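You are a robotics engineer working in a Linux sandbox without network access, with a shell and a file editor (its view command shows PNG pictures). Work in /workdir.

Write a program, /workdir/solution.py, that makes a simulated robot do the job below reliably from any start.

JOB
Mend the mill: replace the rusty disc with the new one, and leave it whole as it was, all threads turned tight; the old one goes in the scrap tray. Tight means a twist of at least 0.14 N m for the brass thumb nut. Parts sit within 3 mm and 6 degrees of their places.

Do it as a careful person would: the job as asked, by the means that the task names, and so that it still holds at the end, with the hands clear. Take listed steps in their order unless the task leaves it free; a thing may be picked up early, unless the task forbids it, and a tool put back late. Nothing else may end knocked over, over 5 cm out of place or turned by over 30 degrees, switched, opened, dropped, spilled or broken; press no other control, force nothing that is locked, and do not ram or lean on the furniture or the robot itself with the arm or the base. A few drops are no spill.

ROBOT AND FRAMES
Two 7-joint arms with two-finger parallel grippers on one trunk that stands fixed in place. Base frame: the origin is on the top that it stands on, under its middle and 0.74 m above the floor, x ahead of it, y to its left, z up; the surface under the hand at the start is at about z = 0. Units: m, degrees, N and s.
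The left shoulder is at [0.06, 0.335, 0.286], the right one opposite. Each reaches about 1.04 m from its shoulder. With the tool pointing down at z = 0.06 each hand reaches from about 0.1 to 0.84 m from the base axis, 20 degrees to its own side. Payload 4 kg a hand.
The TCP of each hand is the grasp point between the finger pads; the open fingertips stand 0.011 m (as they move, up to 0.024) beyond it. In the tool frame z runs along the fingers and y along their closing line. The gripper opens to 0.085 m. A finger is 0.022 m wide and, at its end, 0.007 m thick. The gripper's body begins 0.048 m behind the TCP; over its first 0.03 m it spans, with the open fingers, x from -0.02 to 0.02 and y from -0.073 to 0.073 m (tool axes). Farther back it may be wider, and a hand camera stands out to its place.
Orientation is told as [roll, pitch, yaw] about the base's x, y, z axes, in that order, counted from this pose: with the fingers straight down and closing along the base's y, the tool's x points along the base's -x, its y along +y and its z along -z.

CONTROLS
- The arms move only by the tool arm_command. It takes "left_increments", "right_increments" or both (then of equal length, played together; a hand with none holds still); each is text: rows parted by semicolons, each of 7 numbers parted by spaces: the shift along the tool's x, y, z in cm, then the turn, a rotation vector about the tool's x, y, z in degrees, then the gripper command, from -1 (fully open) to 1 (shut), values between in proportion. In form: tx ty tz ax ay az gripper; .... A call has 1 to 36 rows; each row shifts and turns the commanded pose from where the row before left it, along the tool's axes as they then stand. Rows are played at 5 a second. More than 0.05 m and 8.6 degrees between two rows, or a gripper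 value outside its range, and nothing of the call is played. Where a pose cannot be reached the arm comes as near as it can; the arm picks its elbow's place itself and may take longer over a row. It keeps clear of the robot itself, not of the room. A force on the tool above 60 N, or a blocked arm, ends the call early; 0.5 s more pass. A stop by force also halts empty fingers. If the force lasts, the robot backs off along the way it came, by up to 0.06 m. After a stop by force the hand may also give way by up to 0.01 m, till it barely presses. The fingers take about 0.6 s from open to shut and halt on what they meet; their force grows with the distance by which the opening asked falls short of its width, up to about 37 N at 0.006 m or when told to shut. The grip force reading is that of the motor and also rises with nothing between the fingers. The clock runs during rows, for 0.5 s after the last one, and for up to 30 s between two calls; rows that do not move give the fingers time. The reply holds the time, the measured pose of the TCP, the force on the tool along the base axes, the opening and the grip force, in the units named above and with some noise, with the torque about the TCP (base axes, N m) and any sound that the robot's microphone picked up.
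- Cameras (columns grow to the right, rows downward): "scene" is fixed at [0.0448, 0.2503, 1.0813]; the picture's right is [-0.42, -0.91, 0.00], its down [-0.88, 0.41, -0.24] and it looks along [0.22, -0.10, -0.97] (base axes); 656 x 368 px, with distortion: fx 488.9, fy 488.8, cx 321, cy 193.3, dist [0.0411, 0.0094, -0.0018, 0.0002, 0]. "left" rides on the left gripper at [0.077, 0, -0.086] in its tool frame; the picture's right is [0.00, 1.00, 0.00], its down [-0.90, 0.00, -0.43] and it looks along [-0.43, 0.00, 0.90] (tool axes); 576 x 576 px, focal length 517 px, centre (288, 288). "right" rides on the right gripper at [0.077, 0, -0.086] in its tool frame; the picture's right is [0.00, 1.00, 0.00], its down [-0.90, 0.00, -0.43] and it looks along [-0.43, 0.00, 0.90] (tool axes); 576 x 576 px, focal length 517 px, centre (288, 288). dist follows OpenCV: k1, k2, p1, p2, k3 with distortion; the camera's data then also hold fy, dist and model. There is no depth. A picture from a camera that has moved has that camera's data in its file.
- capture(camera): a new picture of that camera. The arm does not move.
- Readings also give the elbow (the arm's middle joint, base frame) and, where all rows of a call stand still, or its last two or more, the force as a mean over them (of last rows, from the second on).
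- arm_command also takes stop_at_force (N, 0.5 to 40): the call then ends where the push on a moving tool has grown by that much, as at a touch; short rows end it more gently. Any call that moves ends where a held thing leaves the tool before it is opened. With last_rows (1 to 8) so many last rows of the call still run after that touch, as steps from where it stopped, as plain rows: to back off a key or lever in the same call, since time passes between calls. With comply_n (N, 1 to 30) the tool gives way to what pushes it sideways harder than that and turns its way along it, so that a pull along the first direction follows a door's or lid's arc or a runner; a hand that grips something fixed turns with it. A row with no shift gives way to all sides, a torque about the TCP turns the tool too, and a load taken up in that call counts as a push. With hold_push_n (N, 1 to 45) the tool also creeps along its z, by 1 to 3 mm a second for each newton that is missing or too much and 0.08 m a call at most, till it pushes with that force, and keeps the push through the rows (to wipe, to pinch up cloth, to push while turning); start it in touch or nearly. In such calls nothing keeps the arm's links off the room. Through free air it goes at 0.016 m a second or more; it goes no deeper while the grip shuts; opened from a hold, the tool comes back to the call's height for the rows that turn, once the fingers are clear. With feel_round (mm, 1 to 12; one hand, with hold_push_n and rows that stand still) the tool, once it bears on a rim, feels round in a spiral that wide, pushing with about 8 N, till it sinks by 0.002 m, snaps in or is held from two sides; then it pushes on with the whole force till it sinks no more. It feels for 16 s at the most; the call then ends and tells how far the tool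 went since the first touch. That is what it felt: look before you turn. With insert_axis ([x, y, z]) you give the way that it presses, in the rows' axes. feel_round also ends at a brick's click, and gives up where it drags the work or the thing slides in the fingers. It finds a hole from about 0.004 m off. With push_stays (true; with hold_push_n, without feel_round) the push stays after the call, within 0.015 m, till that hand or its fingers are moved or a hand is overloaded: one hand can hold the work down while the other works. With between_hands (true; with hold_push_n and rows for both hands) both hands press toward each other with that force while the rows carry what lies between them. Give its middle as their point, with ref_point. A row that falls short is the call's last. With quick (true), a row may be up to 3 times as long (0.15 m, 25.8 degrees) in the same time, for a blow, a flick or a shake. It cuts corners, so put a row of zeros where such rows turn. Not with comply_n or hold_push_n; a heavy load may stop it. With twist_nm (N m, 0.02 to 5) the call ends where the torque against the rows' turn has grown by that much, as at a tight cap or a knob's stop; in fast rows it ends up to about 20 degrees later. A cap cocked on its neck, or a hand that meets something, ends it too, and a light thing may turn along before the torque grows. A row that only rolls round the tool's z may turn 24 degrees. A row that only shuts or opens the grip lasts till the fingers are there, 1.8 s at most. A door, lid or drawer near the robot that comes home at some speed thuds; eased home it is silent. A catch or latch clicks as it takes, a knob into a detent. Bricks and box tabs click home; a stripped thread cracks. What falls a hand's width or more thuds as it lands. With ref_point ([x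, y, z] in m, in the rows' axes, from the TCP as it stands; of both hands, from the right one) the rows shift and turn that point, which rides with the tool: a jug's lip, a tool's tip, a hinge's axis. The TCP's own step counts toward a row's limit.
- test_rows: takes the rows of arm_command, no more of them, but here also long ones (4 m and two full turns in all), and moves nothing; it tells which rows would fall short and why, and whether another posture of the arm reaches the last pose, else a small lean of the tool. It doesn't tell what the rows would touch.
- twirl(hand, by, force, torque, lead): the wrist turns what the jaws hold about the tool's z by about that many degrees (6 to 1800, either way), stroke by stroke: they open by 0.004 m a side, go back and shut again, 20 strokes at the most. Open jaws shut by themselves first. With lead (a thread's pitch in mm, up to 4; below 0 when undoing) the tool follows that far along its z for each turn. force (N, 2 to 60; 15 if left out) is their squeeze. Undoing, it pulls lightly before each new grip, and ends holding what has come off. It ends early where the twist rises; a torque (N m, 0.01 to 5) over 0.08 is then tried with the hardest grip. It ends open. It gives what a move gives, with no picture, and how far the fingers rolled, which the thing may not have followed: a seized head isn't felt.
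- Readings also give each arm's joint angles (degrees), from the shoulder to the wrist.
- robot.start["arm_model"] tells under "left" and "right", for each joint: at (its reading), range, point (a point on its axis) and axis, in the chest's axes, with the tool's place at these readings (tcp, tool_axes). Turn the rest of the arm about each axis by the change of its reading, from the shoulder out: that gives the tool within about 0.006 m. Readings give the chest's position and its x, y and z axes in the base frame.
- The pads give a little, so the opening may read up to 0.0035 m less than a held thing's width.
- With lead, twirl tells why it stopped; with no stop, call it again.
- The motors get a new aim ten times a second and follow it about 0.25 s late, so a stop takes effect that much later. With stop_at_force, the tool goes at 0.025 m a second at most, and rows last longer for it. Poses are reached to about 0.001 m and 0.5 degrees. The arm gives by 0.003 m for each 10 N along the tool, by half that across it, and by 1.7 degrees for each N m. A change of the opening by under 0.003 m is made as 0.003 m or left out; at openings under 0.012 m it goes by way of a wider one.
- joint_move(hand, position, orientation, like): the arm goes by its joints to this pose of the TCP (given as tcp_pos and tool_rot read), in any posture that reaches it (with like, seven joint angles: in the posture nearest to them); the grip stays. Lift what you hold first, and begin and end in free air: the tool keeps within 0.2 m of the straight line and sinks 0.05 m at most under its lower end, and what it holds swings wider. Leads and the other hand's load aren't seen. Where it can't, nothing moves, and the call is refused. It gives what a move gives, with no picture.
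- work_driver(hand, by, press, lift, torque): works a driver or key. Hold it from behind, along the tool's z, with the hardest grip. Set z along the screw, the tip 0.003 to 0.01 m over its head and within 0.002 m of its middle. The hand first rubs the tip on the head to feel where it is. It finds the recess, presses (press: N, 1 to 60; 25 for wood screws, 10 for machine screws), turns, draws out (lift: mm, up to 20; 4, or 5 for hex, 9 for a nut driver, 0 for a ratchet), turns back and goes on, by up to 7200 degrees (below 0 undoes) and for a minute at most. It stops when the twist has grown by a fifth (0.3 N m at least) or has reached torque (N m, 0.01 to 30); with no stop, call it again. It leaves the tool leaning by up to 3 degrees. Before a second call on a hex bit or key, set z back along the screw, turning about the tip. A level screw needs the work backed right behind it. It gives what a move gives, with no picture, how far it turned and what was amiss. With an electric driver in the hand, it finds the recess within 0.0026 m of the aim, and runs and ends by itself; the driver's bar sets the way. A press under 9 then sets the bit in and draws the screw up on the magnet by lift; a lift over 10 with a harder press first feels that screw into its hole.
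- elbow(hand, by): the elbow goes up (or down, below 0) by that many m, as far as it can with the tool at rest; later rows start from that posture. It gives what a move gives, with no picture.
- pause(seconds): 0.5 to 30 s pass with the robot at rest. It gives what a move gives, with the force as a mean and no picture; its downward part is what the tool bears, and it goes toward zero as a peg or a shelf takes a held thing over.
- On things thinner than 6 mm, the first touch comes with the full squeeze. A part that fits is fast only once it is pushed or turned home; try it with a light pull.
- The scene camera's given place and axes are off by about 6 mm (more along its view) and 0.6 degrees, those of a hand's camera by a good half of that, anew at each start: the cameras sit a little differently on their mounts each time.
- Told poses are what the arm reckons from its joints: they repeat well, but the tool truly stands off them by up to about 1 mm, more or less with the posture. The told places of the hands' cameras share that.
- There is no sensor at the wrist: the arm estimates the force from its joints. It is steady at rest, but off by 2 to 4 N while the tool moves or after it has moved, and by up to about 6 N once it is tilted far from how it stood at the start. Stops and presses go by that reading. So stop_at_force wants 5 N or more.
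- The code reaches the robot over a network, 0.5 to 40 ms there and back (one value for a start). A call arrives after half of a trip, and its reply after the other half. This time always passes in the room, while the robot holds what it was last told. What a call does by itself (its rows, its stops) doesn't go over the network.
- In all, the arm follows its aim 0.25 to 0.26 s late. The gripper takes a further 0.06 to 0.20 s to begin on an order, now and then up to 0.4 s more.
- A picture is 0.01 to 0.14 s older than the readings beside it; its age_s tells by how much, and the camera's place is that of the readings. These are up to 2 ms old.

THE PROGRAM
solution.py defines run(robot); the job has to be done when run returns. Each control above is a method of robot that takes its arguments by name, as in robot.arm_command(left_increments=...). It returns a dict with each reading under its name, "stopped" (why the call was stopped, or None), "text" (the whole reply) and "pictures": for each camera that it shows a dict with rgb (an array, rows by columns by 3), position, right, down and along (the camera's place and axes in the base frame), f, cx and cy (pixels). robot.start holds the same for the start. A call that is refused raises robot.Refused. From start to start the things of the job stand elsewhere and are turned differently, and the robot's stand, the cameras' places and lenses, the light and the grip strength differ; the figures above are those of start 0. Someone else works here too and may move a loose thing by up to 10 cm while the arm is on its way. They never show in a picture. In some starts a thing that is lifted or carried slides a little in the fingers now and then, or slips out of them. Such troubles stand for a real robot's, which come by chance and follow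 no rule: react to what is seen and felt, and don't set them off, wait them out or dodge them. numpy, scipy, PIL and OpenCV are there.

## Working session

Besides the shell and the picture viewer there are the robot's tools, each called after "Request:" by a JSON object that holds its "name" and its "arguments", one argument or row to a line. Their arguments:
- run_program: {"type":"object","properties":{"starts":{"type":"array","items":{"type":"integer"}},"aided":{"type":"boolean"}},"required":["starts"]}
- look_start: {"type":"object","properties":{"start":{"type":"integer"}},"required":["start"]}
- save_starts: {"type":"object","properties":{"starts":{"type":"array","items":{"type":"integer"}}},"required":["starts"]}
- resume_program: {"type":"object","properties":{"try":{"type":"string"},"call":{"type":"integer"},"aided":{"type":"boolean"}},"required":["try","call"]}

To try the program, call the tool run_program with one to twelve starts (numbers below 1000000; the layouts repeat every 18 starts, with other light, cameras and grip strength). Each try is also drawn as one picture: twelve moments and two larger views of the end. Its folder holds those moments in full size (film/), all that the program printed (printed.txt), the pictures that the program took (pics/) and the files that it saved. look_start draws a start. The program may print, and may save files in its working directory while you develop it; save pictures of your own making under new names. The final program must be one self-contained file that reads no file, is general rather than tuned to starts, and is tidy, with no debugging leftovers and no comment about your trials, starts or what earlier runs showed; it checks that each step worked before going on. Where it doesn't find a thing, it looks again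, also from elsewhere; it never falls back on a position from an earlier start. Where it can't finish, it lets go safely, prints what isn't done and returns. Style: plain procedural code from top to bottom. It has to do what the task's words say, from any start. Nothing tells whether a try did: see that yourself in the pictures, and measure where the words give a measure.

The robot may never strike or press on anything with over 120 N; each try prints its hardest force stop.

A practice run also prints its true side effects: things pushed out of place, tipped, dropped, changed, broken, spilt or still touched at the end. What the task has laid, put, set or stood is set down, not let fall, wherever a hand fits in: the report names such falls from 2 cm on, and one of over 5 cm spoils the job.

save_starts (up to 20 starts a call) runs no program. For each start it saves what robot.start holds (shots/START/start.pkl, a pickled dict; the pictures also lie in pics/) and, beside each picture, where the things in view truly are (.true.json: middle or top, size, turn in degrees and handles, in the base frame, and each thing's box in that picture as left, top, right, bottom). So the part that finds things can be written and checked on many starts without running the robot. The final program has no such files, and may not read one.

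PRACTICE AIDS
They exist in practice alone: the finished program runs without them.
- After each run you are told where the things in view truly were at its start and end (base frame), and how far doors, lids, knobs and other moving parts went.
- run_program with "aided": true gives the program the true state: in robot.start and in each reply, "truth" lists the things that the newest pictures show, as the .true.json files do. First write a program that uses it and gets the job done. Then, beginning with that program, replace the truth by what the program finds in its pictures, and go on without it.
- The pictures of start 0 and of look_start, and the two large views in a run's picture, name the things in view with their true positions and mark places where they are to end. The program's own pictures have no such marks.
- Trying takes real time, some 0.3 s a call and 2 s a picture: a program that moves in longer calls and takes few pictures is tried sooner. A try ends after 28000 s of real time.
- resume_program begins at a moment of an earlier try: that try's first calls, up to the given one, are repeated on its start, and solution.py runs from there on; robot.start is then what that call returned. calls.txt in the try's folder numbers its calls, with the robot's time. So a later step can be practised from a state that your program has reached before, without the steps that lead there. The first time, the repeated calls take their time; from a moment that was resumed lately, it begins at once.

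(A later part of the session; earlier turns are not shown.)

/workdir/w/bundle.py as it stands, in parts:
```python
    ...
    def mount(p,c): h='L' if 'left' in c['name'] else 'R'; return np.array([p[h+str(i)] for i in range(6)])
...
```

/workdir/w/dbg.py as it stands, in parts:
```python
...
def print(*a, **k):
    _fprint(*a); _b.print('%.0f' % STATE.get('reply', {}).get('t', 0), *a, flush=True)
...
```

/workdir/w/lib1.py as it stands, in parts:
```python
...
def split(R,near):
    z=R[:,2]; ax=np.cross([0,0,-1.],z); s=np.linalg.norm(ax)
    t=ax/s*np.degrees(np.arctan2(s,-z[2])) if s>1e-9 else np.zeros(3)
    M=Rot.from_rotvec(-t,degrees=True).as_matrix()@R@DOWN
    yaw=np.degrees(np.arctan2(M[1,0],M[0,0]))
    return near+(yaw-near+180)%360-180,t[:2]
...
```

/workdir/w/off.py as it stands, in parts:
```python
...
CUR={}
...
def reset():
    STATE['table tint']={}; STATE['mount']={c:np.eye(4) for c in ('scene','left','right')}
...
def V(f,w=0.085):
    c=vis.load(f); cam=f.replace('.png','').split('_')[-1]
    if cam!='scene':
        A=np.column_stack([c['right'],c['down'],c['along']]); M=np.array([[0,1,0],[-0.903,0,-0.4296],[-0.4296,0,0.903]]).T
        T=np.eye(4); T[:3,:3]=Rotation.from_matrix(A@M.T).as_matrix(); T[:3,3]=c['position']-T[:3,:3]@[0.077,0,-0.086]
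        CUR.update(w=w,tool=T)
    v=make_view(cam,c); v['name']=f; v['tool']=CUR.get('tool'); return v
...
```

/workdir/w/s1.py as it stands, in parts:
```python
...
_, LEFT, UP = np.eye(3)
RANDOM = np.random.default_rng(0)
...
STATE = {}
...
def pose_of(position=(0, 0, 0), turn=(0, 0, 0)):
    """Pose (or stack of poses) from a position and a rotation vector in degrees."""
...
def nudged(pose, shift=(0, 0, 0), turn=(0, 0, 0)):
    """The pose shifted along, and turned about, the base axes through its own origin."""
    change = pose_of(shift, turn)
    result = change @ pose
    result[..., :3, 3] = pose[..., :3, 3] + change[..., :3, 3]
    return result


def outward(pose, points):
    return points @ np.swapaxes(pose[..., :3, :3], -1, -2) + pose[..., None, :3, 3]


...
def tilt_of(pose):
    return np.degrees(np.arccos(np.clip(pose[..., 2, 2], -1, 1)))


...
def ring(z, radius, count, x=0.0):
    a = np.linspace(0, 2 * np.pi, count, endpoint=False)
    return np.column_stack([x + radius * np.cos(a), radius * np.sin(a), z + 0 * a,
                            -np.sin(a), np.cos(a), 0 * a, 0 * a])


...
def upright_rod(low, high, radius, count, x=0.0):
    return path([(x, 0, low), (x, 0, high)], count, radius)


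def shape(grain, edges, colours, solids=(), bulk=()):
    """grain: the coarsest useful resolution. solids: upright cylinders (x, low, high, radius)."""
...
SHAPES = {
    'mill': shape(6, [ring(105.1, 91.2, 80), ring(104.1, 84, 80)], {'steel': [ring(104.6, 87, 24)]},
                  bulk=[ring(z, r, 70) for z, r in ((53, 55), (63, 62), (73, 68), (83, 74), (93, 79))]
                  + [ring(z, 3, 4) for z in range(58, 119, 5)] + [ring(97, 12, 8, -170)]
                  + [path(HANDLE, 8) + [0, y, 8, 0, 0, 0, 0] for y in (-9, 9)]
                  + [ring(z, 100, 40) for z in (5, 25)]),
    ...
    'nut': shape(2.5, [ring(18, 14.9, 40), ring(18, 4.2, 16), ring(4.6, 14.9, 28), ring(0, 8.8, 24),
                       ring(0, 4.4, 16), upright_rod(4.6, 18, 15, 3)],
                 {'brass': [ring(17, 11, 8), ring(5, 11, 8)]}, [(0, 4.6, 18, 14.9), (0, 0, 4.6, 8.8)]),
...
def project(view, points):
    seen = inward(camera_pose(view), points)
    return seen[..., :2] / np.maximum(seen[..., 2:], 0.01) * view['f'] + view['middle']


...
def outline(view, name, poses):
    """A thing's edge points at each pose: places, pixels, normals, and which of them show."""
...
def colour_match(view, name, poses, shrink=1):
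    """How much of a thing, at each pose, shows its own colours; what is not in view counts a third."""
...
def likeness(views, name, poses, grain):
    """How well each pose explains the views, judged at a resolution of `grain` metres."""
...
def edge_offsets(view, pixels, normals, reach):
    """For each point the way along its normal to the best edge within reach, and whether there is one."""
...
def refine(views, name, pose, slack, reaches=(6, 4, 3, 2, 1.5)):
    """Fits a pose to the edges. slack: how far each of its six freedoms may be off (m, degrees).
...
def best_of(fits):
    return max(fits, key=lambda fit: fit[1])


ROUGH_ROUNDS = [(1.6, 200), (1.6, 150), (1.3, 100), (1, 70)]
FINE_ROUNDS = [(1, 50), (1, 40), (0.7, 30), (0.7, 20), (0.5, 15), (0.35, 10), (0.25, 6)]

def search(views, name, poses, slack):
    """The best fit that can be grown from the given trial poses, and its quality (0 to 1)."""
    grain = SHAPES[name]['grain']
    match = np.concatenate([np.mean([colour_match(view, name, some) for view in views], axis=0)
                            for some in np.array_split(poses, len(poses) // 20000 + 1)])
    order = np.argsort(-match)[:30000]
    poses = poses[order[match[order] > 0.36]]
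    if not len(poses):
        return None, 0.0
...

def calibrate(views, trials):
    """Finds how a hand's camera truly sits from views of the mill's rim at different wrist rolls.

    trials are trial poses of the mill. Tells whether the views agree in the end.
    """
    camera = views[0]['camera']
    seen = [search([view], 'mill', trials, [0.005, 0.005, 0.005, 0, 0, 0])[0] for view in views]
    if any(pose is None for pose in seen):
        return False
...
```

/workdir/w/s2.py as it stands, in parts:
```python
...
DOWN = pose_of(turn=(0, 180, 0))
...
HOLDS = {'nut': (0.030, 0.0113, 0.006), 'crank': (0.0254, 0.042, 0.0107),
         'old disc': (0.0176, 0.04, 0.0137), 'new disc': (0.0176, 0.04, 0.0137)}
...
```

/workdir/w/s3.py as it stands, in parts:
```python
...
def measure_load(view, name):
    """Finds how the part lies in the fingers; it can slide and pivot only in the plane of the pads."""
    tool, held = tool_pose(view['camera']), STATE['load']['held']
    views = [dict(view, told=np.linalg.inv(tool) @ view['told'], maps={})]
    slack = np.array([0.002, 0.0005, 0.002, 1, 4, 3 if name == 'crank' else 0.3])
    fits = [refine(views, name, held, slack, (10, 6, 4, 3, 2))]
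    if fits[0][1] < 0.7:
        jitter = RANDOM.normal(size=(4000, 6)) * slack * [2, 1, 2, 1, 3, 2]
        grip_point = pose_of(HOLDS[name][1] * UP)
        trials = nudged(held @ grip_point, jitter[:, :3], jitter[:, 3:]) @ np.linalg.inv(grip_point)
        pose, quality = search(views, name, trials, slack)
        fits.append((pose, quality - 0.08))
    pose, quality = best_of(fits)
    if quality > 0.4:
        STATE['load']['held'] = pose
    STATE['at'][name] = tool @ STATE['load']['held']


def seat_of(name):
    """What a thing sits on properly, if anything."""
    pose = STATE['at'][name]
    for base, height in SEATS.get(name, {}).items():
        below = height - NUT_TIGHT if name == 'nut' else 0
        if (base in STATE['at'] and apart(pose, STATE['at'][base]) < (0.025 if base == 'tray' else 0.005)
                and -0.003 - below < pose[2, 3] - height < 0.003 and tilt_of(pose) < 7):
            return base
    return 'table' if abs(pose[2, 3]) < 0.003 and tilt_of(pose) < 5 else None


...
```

View /tmp/m.png

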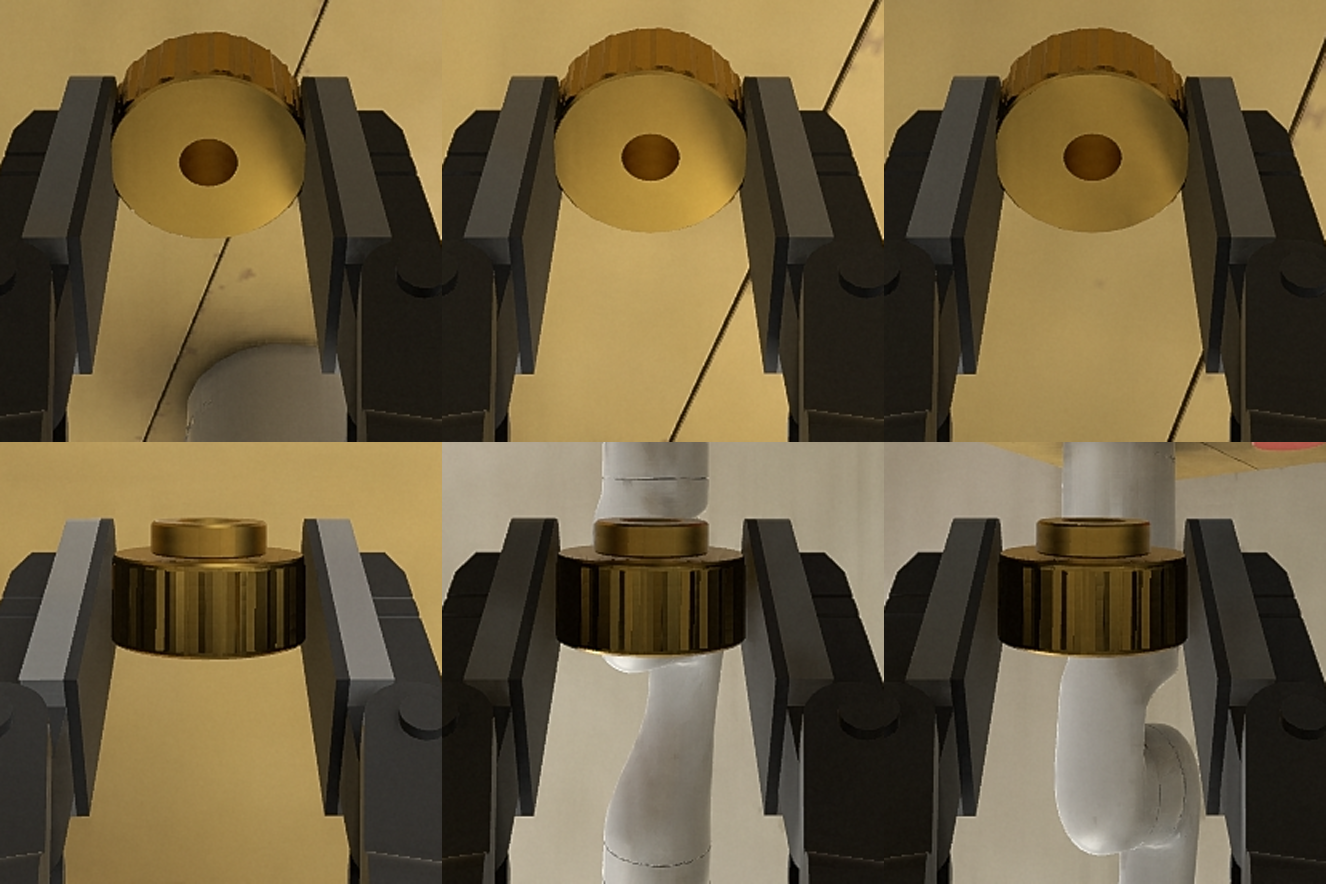

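```bash
cd /workdir; grep -E "measure_load|calibrate" runs/035_start808/log.txt | sed -E 's/ +/ /g' | head -6 | cut -c1-200; echo; grep -h "measure_load \[view nut" runs/035_*/log.txt | sed -E 's/ +/ /g' | awk '{print}' | sed -E 's/.*held\((.*)\) q (.*) TRUE.* t([0-9]+) z.*/\1 | \2 | t\3/' | awk -F'|' '{split($1,a," "); printf "%s %s %s %s|%s|%s;  ", a[1],a[2],a[3],a[5],$2,$3; if (NR%3==0) print ""}' | head -24
```

```text
 43.6 - calibrate [[view view view view view view] arr(11200, 4, 4)] = True [ 1.18 -0.59 0. ] [0. 0.33 0.21] 3.1s
 240.5 - measure_load [view nut] = None (355.9 171.6 122.0 y167.1 t0.9) held(-0.6 -0.0 29.6 y-73.3 t179.2) q 0.73 TRUE c(356 173 132) y-40.0 t0 z[0.123, 0.141] 
 246.6 - measure_load [view nut] = None (355.8 170.9 164.1 y167.3 t0.7) held(-0.5 0.0 29.4 y-73.3 t179.3) q 0.88 TRUE c(356 172 174) y-40.0 t0 z[0.165, 0.183] 
 253.9 - measure_load [view nut] = None (180.1 60.2 163.2 y0.4 t0.2) held(-0.5 0.0 29.4 y-73.3 t179.3) q 0.27 s0.40 TRUE c(181 60 170) y152.0 t1 z[0.16, 0.179] 
 267.4 - measure_load [view nut] = None (179.8 61.4 74.2 y0.4 t26.4) held(-1.5 -0.5 29.8 y-73.7 t154.1) q 0.00 s0.55 TRUE c(180 60 80) y152.0 t1 z[0.071, 0.089] 
 273.3 - measure_load [view nut] = None (181.2 58.8 70.7 y1.2 t11.8) held(-1.1 -0.8 35.4 y-73.1 t178.1) q 0.46 s0.62 TRUE c(180 60 82) y153.0 t12 z[0.068, 0.095] 

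0.5 -0.1 29.1 t179.1| 0.80 | t2;  0.5 0.1 29.3 t179.1| 0.96 | t2;  0.5 -0.3 29.5 t178.0| 0.94 | t2;  
-0.6 0.1 29.6 t179.3| 0.96 | t0;  -0.7 -0.2 29.9 t179.2| 0.89 | t0;  -1.7 0.3 29.9 t179.5| 0.44 s0.47 | t1;  
-1.0 0.2 29.6 t178.9| 0.91 | t1;  -1.3 0.6 29.3 t178.6| 0.83 | t1;  0.2 -0.3 29.2 t179.4| 0.96 | t0;  
0.1 -0.5 29.3 t179.1| 0.81 | t1;  -0.9 0.2 29.4 t179.8| 0.93 | t0;  -0.4 0.0 29.6 t179.6| 0.94 | t0;  
-1.3 0.1 29.5 t179.6| 0.60 s0.82 | t1;  -0.5 -0.3 29.3 t179.6| 0.87 | t0;  -0.6 -0.5 29.6 t179.5| 0.89 | t1;  
-0.0 -0.2 29.1 t179.1| 0.91 | t0;  -0.0 -0.3 28.9 t179.0| 0.85 | t0;  -0.0 0.2 29.2 t179.5| 0.92 | t1;  
-0.3 0.1 29.2 t179.4| 0.91 | t0;  -0.7 0.2 29.2 t179.3| 0.92 | t1;  -2.7 -1.1 31.9 t177.8| 0.37 s0.61 | t0;  
-2.5 -0.9 31.5 t177.7| 0.58 s0.50 | t0;  -2.6 -0.6 30.2 t177.5| 0.71 | t2;  -0.2 -0.1 28.6 t179.4| 0.74 | t0;  
-0.7 -0.1 28.3 t178.6| 0.73 | t0;  0.1 -0.1 28.9 t179.9| 0.98 | t1;  -0.4 0.1 28.9 t179.5| 0.98 | t0;  
-0.4 -0.1 28.9 t179.3| 0.98 | t0;  -0.7 -0.1 29.3 t179.1| 0.65 s0.54 | t0;  -0.9 -0.1 29.6 t179.0| 0.73 | t1;  
-0.2 0.2 29.8 t179.4| 0.96 | t1;  -0.0 0.1 29.4 t179.1| 0.81 | t0;  -0.4 0.2 29.1 t178.9| 0.75 | t1;  
-0.9 -0.1 29.0 t178.9| 0.68 s0.58 | t0;  -0.8 -0.3 28.7 t178.7| 0.75 | t0;  -2.2 0.5 33.0 t179.3| 0.47 s0.71 | t1;  
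-0.8 0.1 29.0 t178.7| 0.70 s0.65 | t0;  -0.9 0.0 29.4 t179.7| 0.94 | t1;  -0.6 -0.0 29.6 t179.2| 0.73 | t0;  
-0.5 0.0 29.4 t179.3| 0.88 | t0;  -0.5 0.0 29.4 t179.3| 0.27 s0.40 | t1;  -1.5 -0.5 29.8 t154.1| 0.00 s0.55 | t1;  
-1.1 -0.8 35.4 t178.1| 0.46 s0.62 | t12;  -0.6 -0.8 34.8 t178.0| 0.70 s0.36 | t2;  -10.8 0.3 16.1 t83.8| 0.58 s0.64 | t90;  
-10.5 0.1 15.6 t82.7| 0.68 s0.90 | t91;  6.2 -0.1 25.7 t118.9| 0.62 s0.58 | t90;  0.9 -0.0 29.7 t131.4| 0.44 s0.57 | t1;  
1.3 -0.0 29.5 t131.4| 0.44 s0.37 | t13;  1.7 -0.0 29.3 t131.4| 0.43 s0.43 | t13;  1.7 -0.0 29.3 t131.4| 0.33 s0.38 | t13;  
1.7 -0.0 29.3 t131.4| 0.37 s0.38 | t13;  1.7 -0.0 29.3 t131.4| 0.34 s0.42 | t13;  2.0 -0.0 28.6 t131.7| 0.51 s0.49 | t13;  
2.6 -0.0 28.5 t131.3| 0.54 s0.51 | t13;  2.7 -0.1 28.0 t131.5| 0.54 s0.50 | t13;  3.0 -0.1 27.7 t131.4| 0.54 s0.51 | t13;  
3.5 -0.2 27.6 t131.5| 0.57 s0.45 | t13;  5.7 0.8 28.1 t120.9| 0.57 s0.70 | t13;  5.8 0.8 28.0 t120.9| 0.69 s0.45 | t13;  
5.8 0.9 27.9 t121.0| 0.72 | t13;  5.9 1.0 27.9 t121.0| 0.68 s0.58 | t13;  5.9 1.0 27.8 t121.0| 0.72 | t13;  
5.9 1.0 27.8 t121.0| 0.69 s0.50 | t13;  5.9 1.1 27.8 t121.0| 0.69 s0.50 | t13;  5.9 1.1 27.8 t121.1| 0.68 s0.38 | t13;  
-0.5 -0.2 28.0 t177.8| 0.69 s0.60 | t1;  -0.2 -0.2 28.1 t177.8| 0.80 | t1;  -0.5 -0.3 28.4 t178.1| 0.75 | t1;  
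0.1 -0.1 29.3 t179.1| 0.89 | t0;  0.0 0.3 29.2 t179.2| 0.91 | t0;  
```

```bash
cd /workdir; cat > w/p8.py <<'E'
import sys; sys.argv,A=sys.argv[:1],sys.argv[1:]
exec(open('/workdir/w/p5.py').read())
import re
def inhand(run):
    d='/workdir/runs/'+run; fs=sorted(f for f in glob.glob(d+'/pics/*.png') if not f.split('/')[-1].startswith('000')); k=0; mount={}
    for l in open(d+'/log.txt'):
        if '] picture' in l: f=fs[k]; k+=1; cam=f.split('_')[-1][:-4]
        m=re.search(r'calibrate .*= True \[(.*?)\] \[(.*?)\]',l)
        if m: mount[cam]=pose_of(np.array(m[1].split(),float)/1000,np.array(m[2].split(),float))
        m=re.search(r' w ([\d.]+) q',l)
        if m: w=float(m[1])
        m=re.search(r'^\s*([\d.]+) .*measure_load \[view (.*?)\] .*held\((.*?) y(.*?) t(.*?)\) q (.*?) TRUE',l)
        if m: yield dict(t=float(m[1]),name=m[2],pos=np.array(m[3].split(),float)/1000,yaw=float(m[4]),tilt=float(m[5]),q=m[6],f=f,cam=cam,mount=mount[cam],w=w)
def trial(o,start):
    reset(); STATE['mount'][o['cam']]=o['mount']; v=V(o['f'],o['w']); STATE['at']={}; STATE['load']={'held':start}
    measure_load(v,o['name']); h=STATE['load']['held']
    q=refine([dict(v,told=np.linalg.inv(CUR['tool'])@v['told'],maps={})],o['name'],h,[1e-5]*6,(1.5,))[1]
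    return '(%.1f %.1f %.1f t%.0f q%.2f)'%(*(h[:3,3]*1000),tilt_of(h),q)
rng=np.random.default_rng(1)
if A[0]=='808':
    for o in inhand('035_start808'):
        t0=time.time()
        if o['t'] in (253.9,267.4,273.3): print(o['t'],[trial(o,pose_of([-.0005,0,.0294])@DOWN) for _ in range(3)],'%.0fs'%(time.time()-t0))
        if o['t'] in (755.1,769.9,778.0,812.2,850.9): print(o['t'],[trial(o,pose_of(p,[0,t,0])) for p,t in (([.0062,0,.0257],119),([.0062,0,.0257],-119),([.001,0,.0297],131),([.001,0,.0297],-131))])
else:
    for run in A[1:]:
        L=[o for o in inhand(run) if o['name']==A[0] and o['tilt']>175]
        for o in L[1::2]:
            h=pose_of(o['pos'],o['yaw']*UP)@pose_of(turn=[180,0,0])
            print(run[4:],o['t'],(o['pos']*1000).round(1),o['q'],*[trial(o,nudged(h,rng.uniform(-1,1,3)*[.003,0,.006],rng.uniform(-1,1,3)*[0,6,0])) for _ in range(3)],flush=True)
E
python3 w/p8.py 808 > /tmp/a.txt & python3 w/p8.py nut 035_start22 035_start101 035_start303 035_start404 035_start707 035_start909 > /tmp/b.txt; wait; cat /tmp/a.txt /tmp/b.txt
```

```text
253.9 ['(0.4 -0.1 31.1 t179 q0.69)', '(0.4 -0.1 31.1 t179 q0.69)', '(-0.4 0.1 32.5 t180 q0.89)'] 6s
267.4 ['(-0.5 0.0 29.4 t180 q0.02)', '(-0.5 0.0 29.4 t180 q0.02)', '(-0.5 0.0 29.4 t180 q0.02)'] 6s
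273.3 ['(1.0 -0.0 31.5 t180 q0.55)', '(1.0 -0.0 31.5 t180 q0.55)', '(1.0 -0.0 31.5 t180 q0.55)'] 6s
755.1 ['(6.2 0.0 25.7 t119 q0.05)', '(6.3 0.0 26.3 t120 q0.57)', '(1.0 0.0 29.7 t131 q0.02)', '(-14.4 0.2 45.8 t131 q0.50)']
769.9 ['(6.2 0.0 25.7 t119 q0.17)', '(6.3 -0.0 26.3 t120 q0.53)', '(-7.0 -0.2 11.1 t48 q0.63)', '(1.1 -0.0 29.2 t131 q0.55)']
778.0 ['(-3.2 -1.3 9.5 t58 q0.55)', '(4.0 -0.2 29.9 t119 q0.77)', '(1.0 0.0 29.7 t131 q0.04)', '(1.0 0.0 29.3 t131 q0.49)']
812.2 ['(-5.6 0.9 11.2 t57 q0.66)', '(6.2 0.9 26.3 t123 q0.70)', '(1.0 0.0 29.7 t131 q0.09)', '(1.1 0.1 29.3 t131 q0.63)']
850.9 ['(-5.2 3.4 10.6 t57 q0.59)', '(6.3 0.0 26.2 t120 q0.65)', '(1.0 0.0 29.7 t131 q0.11)', '(1.1 0.1 29.1 t132 q0.54)']
start22 245.0 [-0.4  0.  29.6] 0.94 (-4.1 -0.4 32.0 t177 q0.69) (1.6 0.0 30.2 t177 q0.13) (-0.8 0.0 28.4 t178 q0.62)
start22 617.1 [-0.5 -0.3 29.3] 0.87 (-1.3 -0.1 31.5 t179 q0.79) (-5.3 -0.3 35.0 t175 q0.64) (-0.1 -0.2 30.2 t180 q0.91)
start101 237.1 [ 0.5  0.1 29.3] 0.96 (-14.8 0.7 35.1 t151 q0.48) (1.1 0.1 33.4 t180 q0.02) (-1.1 0.0 30.0 t175 q0.65)
start101 570.3 [-0.6  0.1 29.6] 0.96 (-3.0 -0.0 32.9 t178 q0.41) (-1.6 -0.1 29.6 t180 q0.96) (-2.8 -0.1 30.7 t179 q0.83)
start303 246.7 [-0.  -0.3 28.9] 0.85 (2.4 -0.3 30.0 t178 q0.06) (2.0 -0.3 30.8 t177 q0.04) (2.0 -0.3 32.8 t179 q0.02)
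start303 767.2 [-0.3  0.1 29.2] 0.91 (-0.2 -0.0 28.5 t179 q0.92) (-2.7 0.1 27.8 t178 q0.06) (1.9 0.1 32.9 t179 q0.05)
start404 282.5 [-2.5 -0.9 31.5] 0.58 s0.50 (-0.7 -0.4 28.5 t179 q0.57) (-1.2 -0.4 29.4 t179 q0.75) (-2.0 -0.9 34.2 t179 q0.04)
start707 255.2 [-0.8 -0.3 28.7] 0.75 (-3.1 -0.3 26.1 t178 q0.18) (2.0 -0.3 32.2 t179 q0.04) (-6.8 -1.0 34.3 t176 q0.44)
start707 597.6 [-0.8  0.1 29. ] 0.70 s0.65 (0.1 -0.1 27.6 t179 q0.68) (0.9 -0.1 27.0 t179 q0.66) (-4.9 -0.7 31.7 t173 q0.48)
start909 243.1 [-0.2 -0.2 28.1] 0.80 (-0.0 -0.2 27.6 t178 q0.82) (-1.3 -0.2 29.2 t179 q0.74) (-9.2 -0.9 33.8 t167 q0.48)
start909 714.5 [ 0.1 -0.1 29.3] 0.89 (-2.2 -0.1 31.3 t178 q0.75) (3.1 -0.1 33.5 t176 q0.04) (-0.1 -0.8 29.3 t179 q0.78)
```

```bash
cd /workdir; python3 - <<'E'
s=open('w/s1.py').read()
old=s[s.index("def search(views, name, poses, slack):"):s.index("def calibrate(")]
new='''def grow(views, name, poses, slack):
    """The best fit that can be grown from the given trial poses, and its quality (0 to 1)."""
    grain = SHAPES[name]['grain']
    swing = np.degrees(1 / np.linalg.norm(SHAPES[name]['skin'], axis=1).max())
    tumbled = bool(min(slack[3:]) > 5)
    # Each column of poses is a family that climbs by itself; the less promising ones drop out.
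    poses = poses[None]
    for size, keep in ROUGH_ROUNDS * tumbled + FINE_ROUNDS:
        scores = likeness(views, name, poses.reshape(-1, 4, 4), size * grain).reshape(poses.shape[:2])
        families = np.argsort(-scores.max(0))[:keep]
        best = poses[scores.argmax(0)[families], families]
        spread = np.minimum(size * grain * np.repeat([0.5, 0.7 * swing], 3), slack)
        jitter = RANDOM.normal(size=(24, len(best), 6)) * spread
        jitter[0] = 0
        poses = nudged(best, jitter[..., :3], jitter[..., 3:])
        if tumbled:
            poses[-4:] = best @ pose_of(turn=RANDOM.normal(0, 15, (4, len(best), 1)) * UP)
    pose, quality = best_of(refine(views, name, pose, slack) for pose in best)
    for jitter in RANDOM.normal(size=(20 if slack[4] else 0, 6)) * np.minimum(3 * spread, slack):
        hop = refine(views, name, nudged(pose, jitter[:3], jitter[3:]), slack)
        pose, quality = best_of([(pose, quality), hop])
    return pose, quality


def search(views, name, poses, slack):
    """Grows a fit from those trial poses at which the thing shows its colours."""
    def match(poses):
        return np.mean([colour_match(view, name, poses) for view in views], axis=0)

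    matches = np.concatenate([match(some) for some in np.array_split(poses, len(poses) // 20000 + 1)])
    order = np.argsort(-matches)[:30000]
    poses = poses[order[matches[order] > 0.36]]
    if not len(poses):
        return None, 0.0
    pose, quality = grow(views, name, poses, slack)
    return pose, quality * (match(pose[None])[0] > 0.36)


'''
s=s.replace(old,new)
s=s.replace("""                       ring(0, 4.4, 16), upright_rod(4.6, 18, 15, 3)],""","""                       ring(0, 4.4, 16), upright_rod(4.6, 18, 15, 3), upright_rod(0, 4.6, 8.8, 3)],""")
open('w/s1.py','w').write(s)
s=open('w/s3.py').read()
old=s[s.index("    slack = np.array([0.002, 0.0005, 0.002, 1, 4,"):s.index("def seat_of(")]
new='''    slack = np.array([0.002, 0.0003, 0.002, 0.3, 4, 3 if name == 'crank' else 0.3])
    pose, quality = refine(views, name, held, slack)
    if quality < 0.85:
        jitter = RANDOM.normal(size=(6000, 6)) * slack * [2, 1, 2.5, 1, 2, 2]
        grip_point = pose_of(HOLDS[name][1] * UP)
        trials = nudged(held @ grip_point, jitter[:, :3], jitter[:, 3:]) @ np.linalg.inv(grip_point)
        other, better = grow(views, name, trials, slack)
        if better > quality + 0.03:
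            pose, quality = other, better
    if quality > 0.4:
        STATE['load']['held'] = pose
    STATE['at'][name] = tool @ STATE['load']['held']


'''
s=s.replace(old,new)
open('w/s3.py','w').write(s)
E
python3 w/p8.py 808 > /tmp/a.txt & python3 w/p8.py nut 035_start22 035_start101 035_start303 035_start404 035_start707 035_start909 > /tmp/b.txt; wait; cat /tmp/a.txt /tmp/b.txt
```

```text
253.9 ['(-0.3 -0.1 32.6 t179 q0.89)', '(-0.2 -0.1 32.5 t179 q0.94)', '(-0.2 0.0 32.3 t179 q0.81)'] 3s
267.4 ['(-0.1 0.0 33.7 t179 q0.79)', '(0.3 -0.1 33.3 t179 q0.83)', '(0.3 -0.2 33.3 t179 q0.87)'] 2s
273.3 ['(0.2 0.0 33.3 t179 q0.79)', '(-0.2 -0.0 33.7 t179 q0.89)', '(0.2 0.1 33.3 t179 q0.89)'] 2s
755.1 ['(6.2 0.0 25.7 t119 q0.05)', '(7.0 0.1 21.6 t131 q0.66)', '(1.0 0.0 29.7 t131 q0.02)', '(3.7 0.2 25.3 t132 q0.48)']
769.9 ['(6.2 0.0 25.7 t119 q0.17)', '(5.0 0.2 24.7 t131 q0.61)', '(1.0 0.0 29.7 t131 q0.04)', '(1.1 -0.0 29.2 t131 q0.51)']
778.0 ['(6.2 0.0 25.7 t119 q0.19)', '(4.1 0.4 29.8 t119 q0.72)', '(1.0 0.0 29.7 t131 q0.04)', '(1.0 0.0 29.3 t131 q0.46)']
812.2 ['(6.2 0.0 25.7 t119 q0.24)', '(6.9 -0.2 25.8 t122 q0.78)', '(1.0 0.0 29.7 t131 q0.09)', '(1.0 0.4 29.3 t132 q0.62)']
850.9 ['(6.2 0.0 25.7 t119 q0.22)', '(6.4 0.0 26.0 t120 q0.65)', '(1.0 0.0 29.7 t131 q0.11)', '(1.3 0.6 28.9 t131 q0.63)']
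start22 245.0 [-0.4  0.  29.6] 0.94 (-0.2 0.2 28.6 t180 q0.98) (-0.5 -0.1 28.8 t179 q0.93) (-0.5 0.0 28.7 t180 q0.87)
start22 617.1 [-0.5 -0.3 29.3] 0.87 (-1.2 -0.1 31.3 t179 q0.75) (0.0 0.2 30.1 t179 q0.92) (-0.1 -0.2 30.2 t180 q0.88)
start101 237.1 [ 0.5  0.1 29.3] 0.96 (-3.6 0.2 32.7 t176 q0.66) (0.5 -0.3 28.9 t179 q0.92) (-1.0 0.0 30.0 t175 q0.67)
start101 570.3 [-0.6  0.1 29.6] 0.96 (-5.2 0.3 33.0 t176 q0.67) (-1.6 -0.1 29.6 t180 q0.96) (-2.3 0.4 30.3 t178 q0.88)
start303 246.7 [-0.  -0.3 28.9] 0.85 (0.3 0.3 28.7 t178 q0.92) (-0.7 -0.3 29.6 t179 q0.87) (-1.7 0.3 30.6 t179 q0.75)
start303 767.2 [-0.3  0.1 29.2] 0.91 (-0.6 -0.3 29.0 t179 q0.92) (-2.0 0.4 30.3 t178 q0.75) (-0.5 0.3 28.9 t179 q0.96)
start404 282.5 [-2.5 -0.9 31.5] 0.58 s0.50 (-1.3 -0.7 29.7 t178 q0.73) (-1.4 -0.7 29.7 t180 q0.46) (-14.1 -0.5 38.6 t163 q0.46)
start707 255.2 [-0.8 -0.3 28.7] 0.75 (-1.3 -0.8 29.3 t178 q0.79) (-1.0 -0.4 29.1 t179 q0.85) (-1.2 -0.6 29.2 t179 q0.89)
start707 597.6 [-0.8  0.1 29. ] 0.70 s0.65 (0.0 -0.0 28.2 t179 q0.77) (-0.7 -0.2 28.7 t178 q0.72) (-0.1 -0.1 28.4 t179 q0.79)
start909 243.1 [-0.2 -0.2 28.1] 0.80 (0.4 -0.2 27.5 t180 q0.92) (0.4 -0.4 27.4 t179 q0.88) (0.4 -0.2 27.5 t180 q0.92)
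start909 714.5 [ 0.1 -0.1 29.3] 0.89 (-0.0 -0.1 29.4 t179 q0.94) (0.6 -0.0 28.7 t179 q0.92) (0.3 -0.0 29.0 t179 q0.98)
```

```bash
cd /workdir; cat > /tmp/t.py <<'E'
import sys; sys.argv=['x','none']
exec(open('/workdir/w/p8.py').read())
ims=[]
for o in inhand('035_start808'):
  for t,st in ((253.9,pose_of([-.0002,0,.0325])@DOWN),(755.1,pose_of([.0063,0,.0263],[0,-120,0])),(755.1,pose_of([.007,0,.0216],[0,-131,0]))):
    if o['t']!=t: continue
    reset(); STATE['mount'][o['cam']]=o['mount']; v=V(o['f'],o['w']); v=dict(v,told=np.linalg.inv(CUR['tool'])@v['told'],maps={})
    p,q=refine([v],'nut',st,[.002,.0003,.002,.3,4,.3],(3,2,1.5)); print(fmt(p),q)
    c=project(v,outward(p,np.array([[0,0,.011]])))[0]; S=4
    M=np.array([[S,0,290-S*c[0]],[0,S,290-S*c[1]]]); im=cv2.warpAffine(np.uint8(np.clip(cv2.imread(o['f'])[...,::-1]*1.5,0,255)),M,(580,580),flags=cv2.INTER_CUBIC)
    _,px,nn,shown,_=(a[0] for a in outline(v,'nut',p[None])); of,f=edge_offsets(v,px,nn,1.5)
    for u,g in zip(px[shown]*S+M[:,2],(f&(abs(of)<0.9))[shown]): cv2.circle(im,(int(round(u[0])),int(round(u[1]))),2,(0,255,0) if g else (255,0,255),-1)
    ims.append(im)
cv2.imwrite('/tmp/m.png',np.hstack(ims)[...,::-1])
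E
python3 /tmp/t.py
```

```text
(-0.0 -0.1 32.2 yaw -180.0 tilt 179.5) 0.8490566037735849
(6.3 0.0 26.3 yaw -180.0 tilt 119.9) 0.5135135135135135
(7.2 0.0 21.3 yaw 180.0 tilt 131.3) 0.5857142857142857
```

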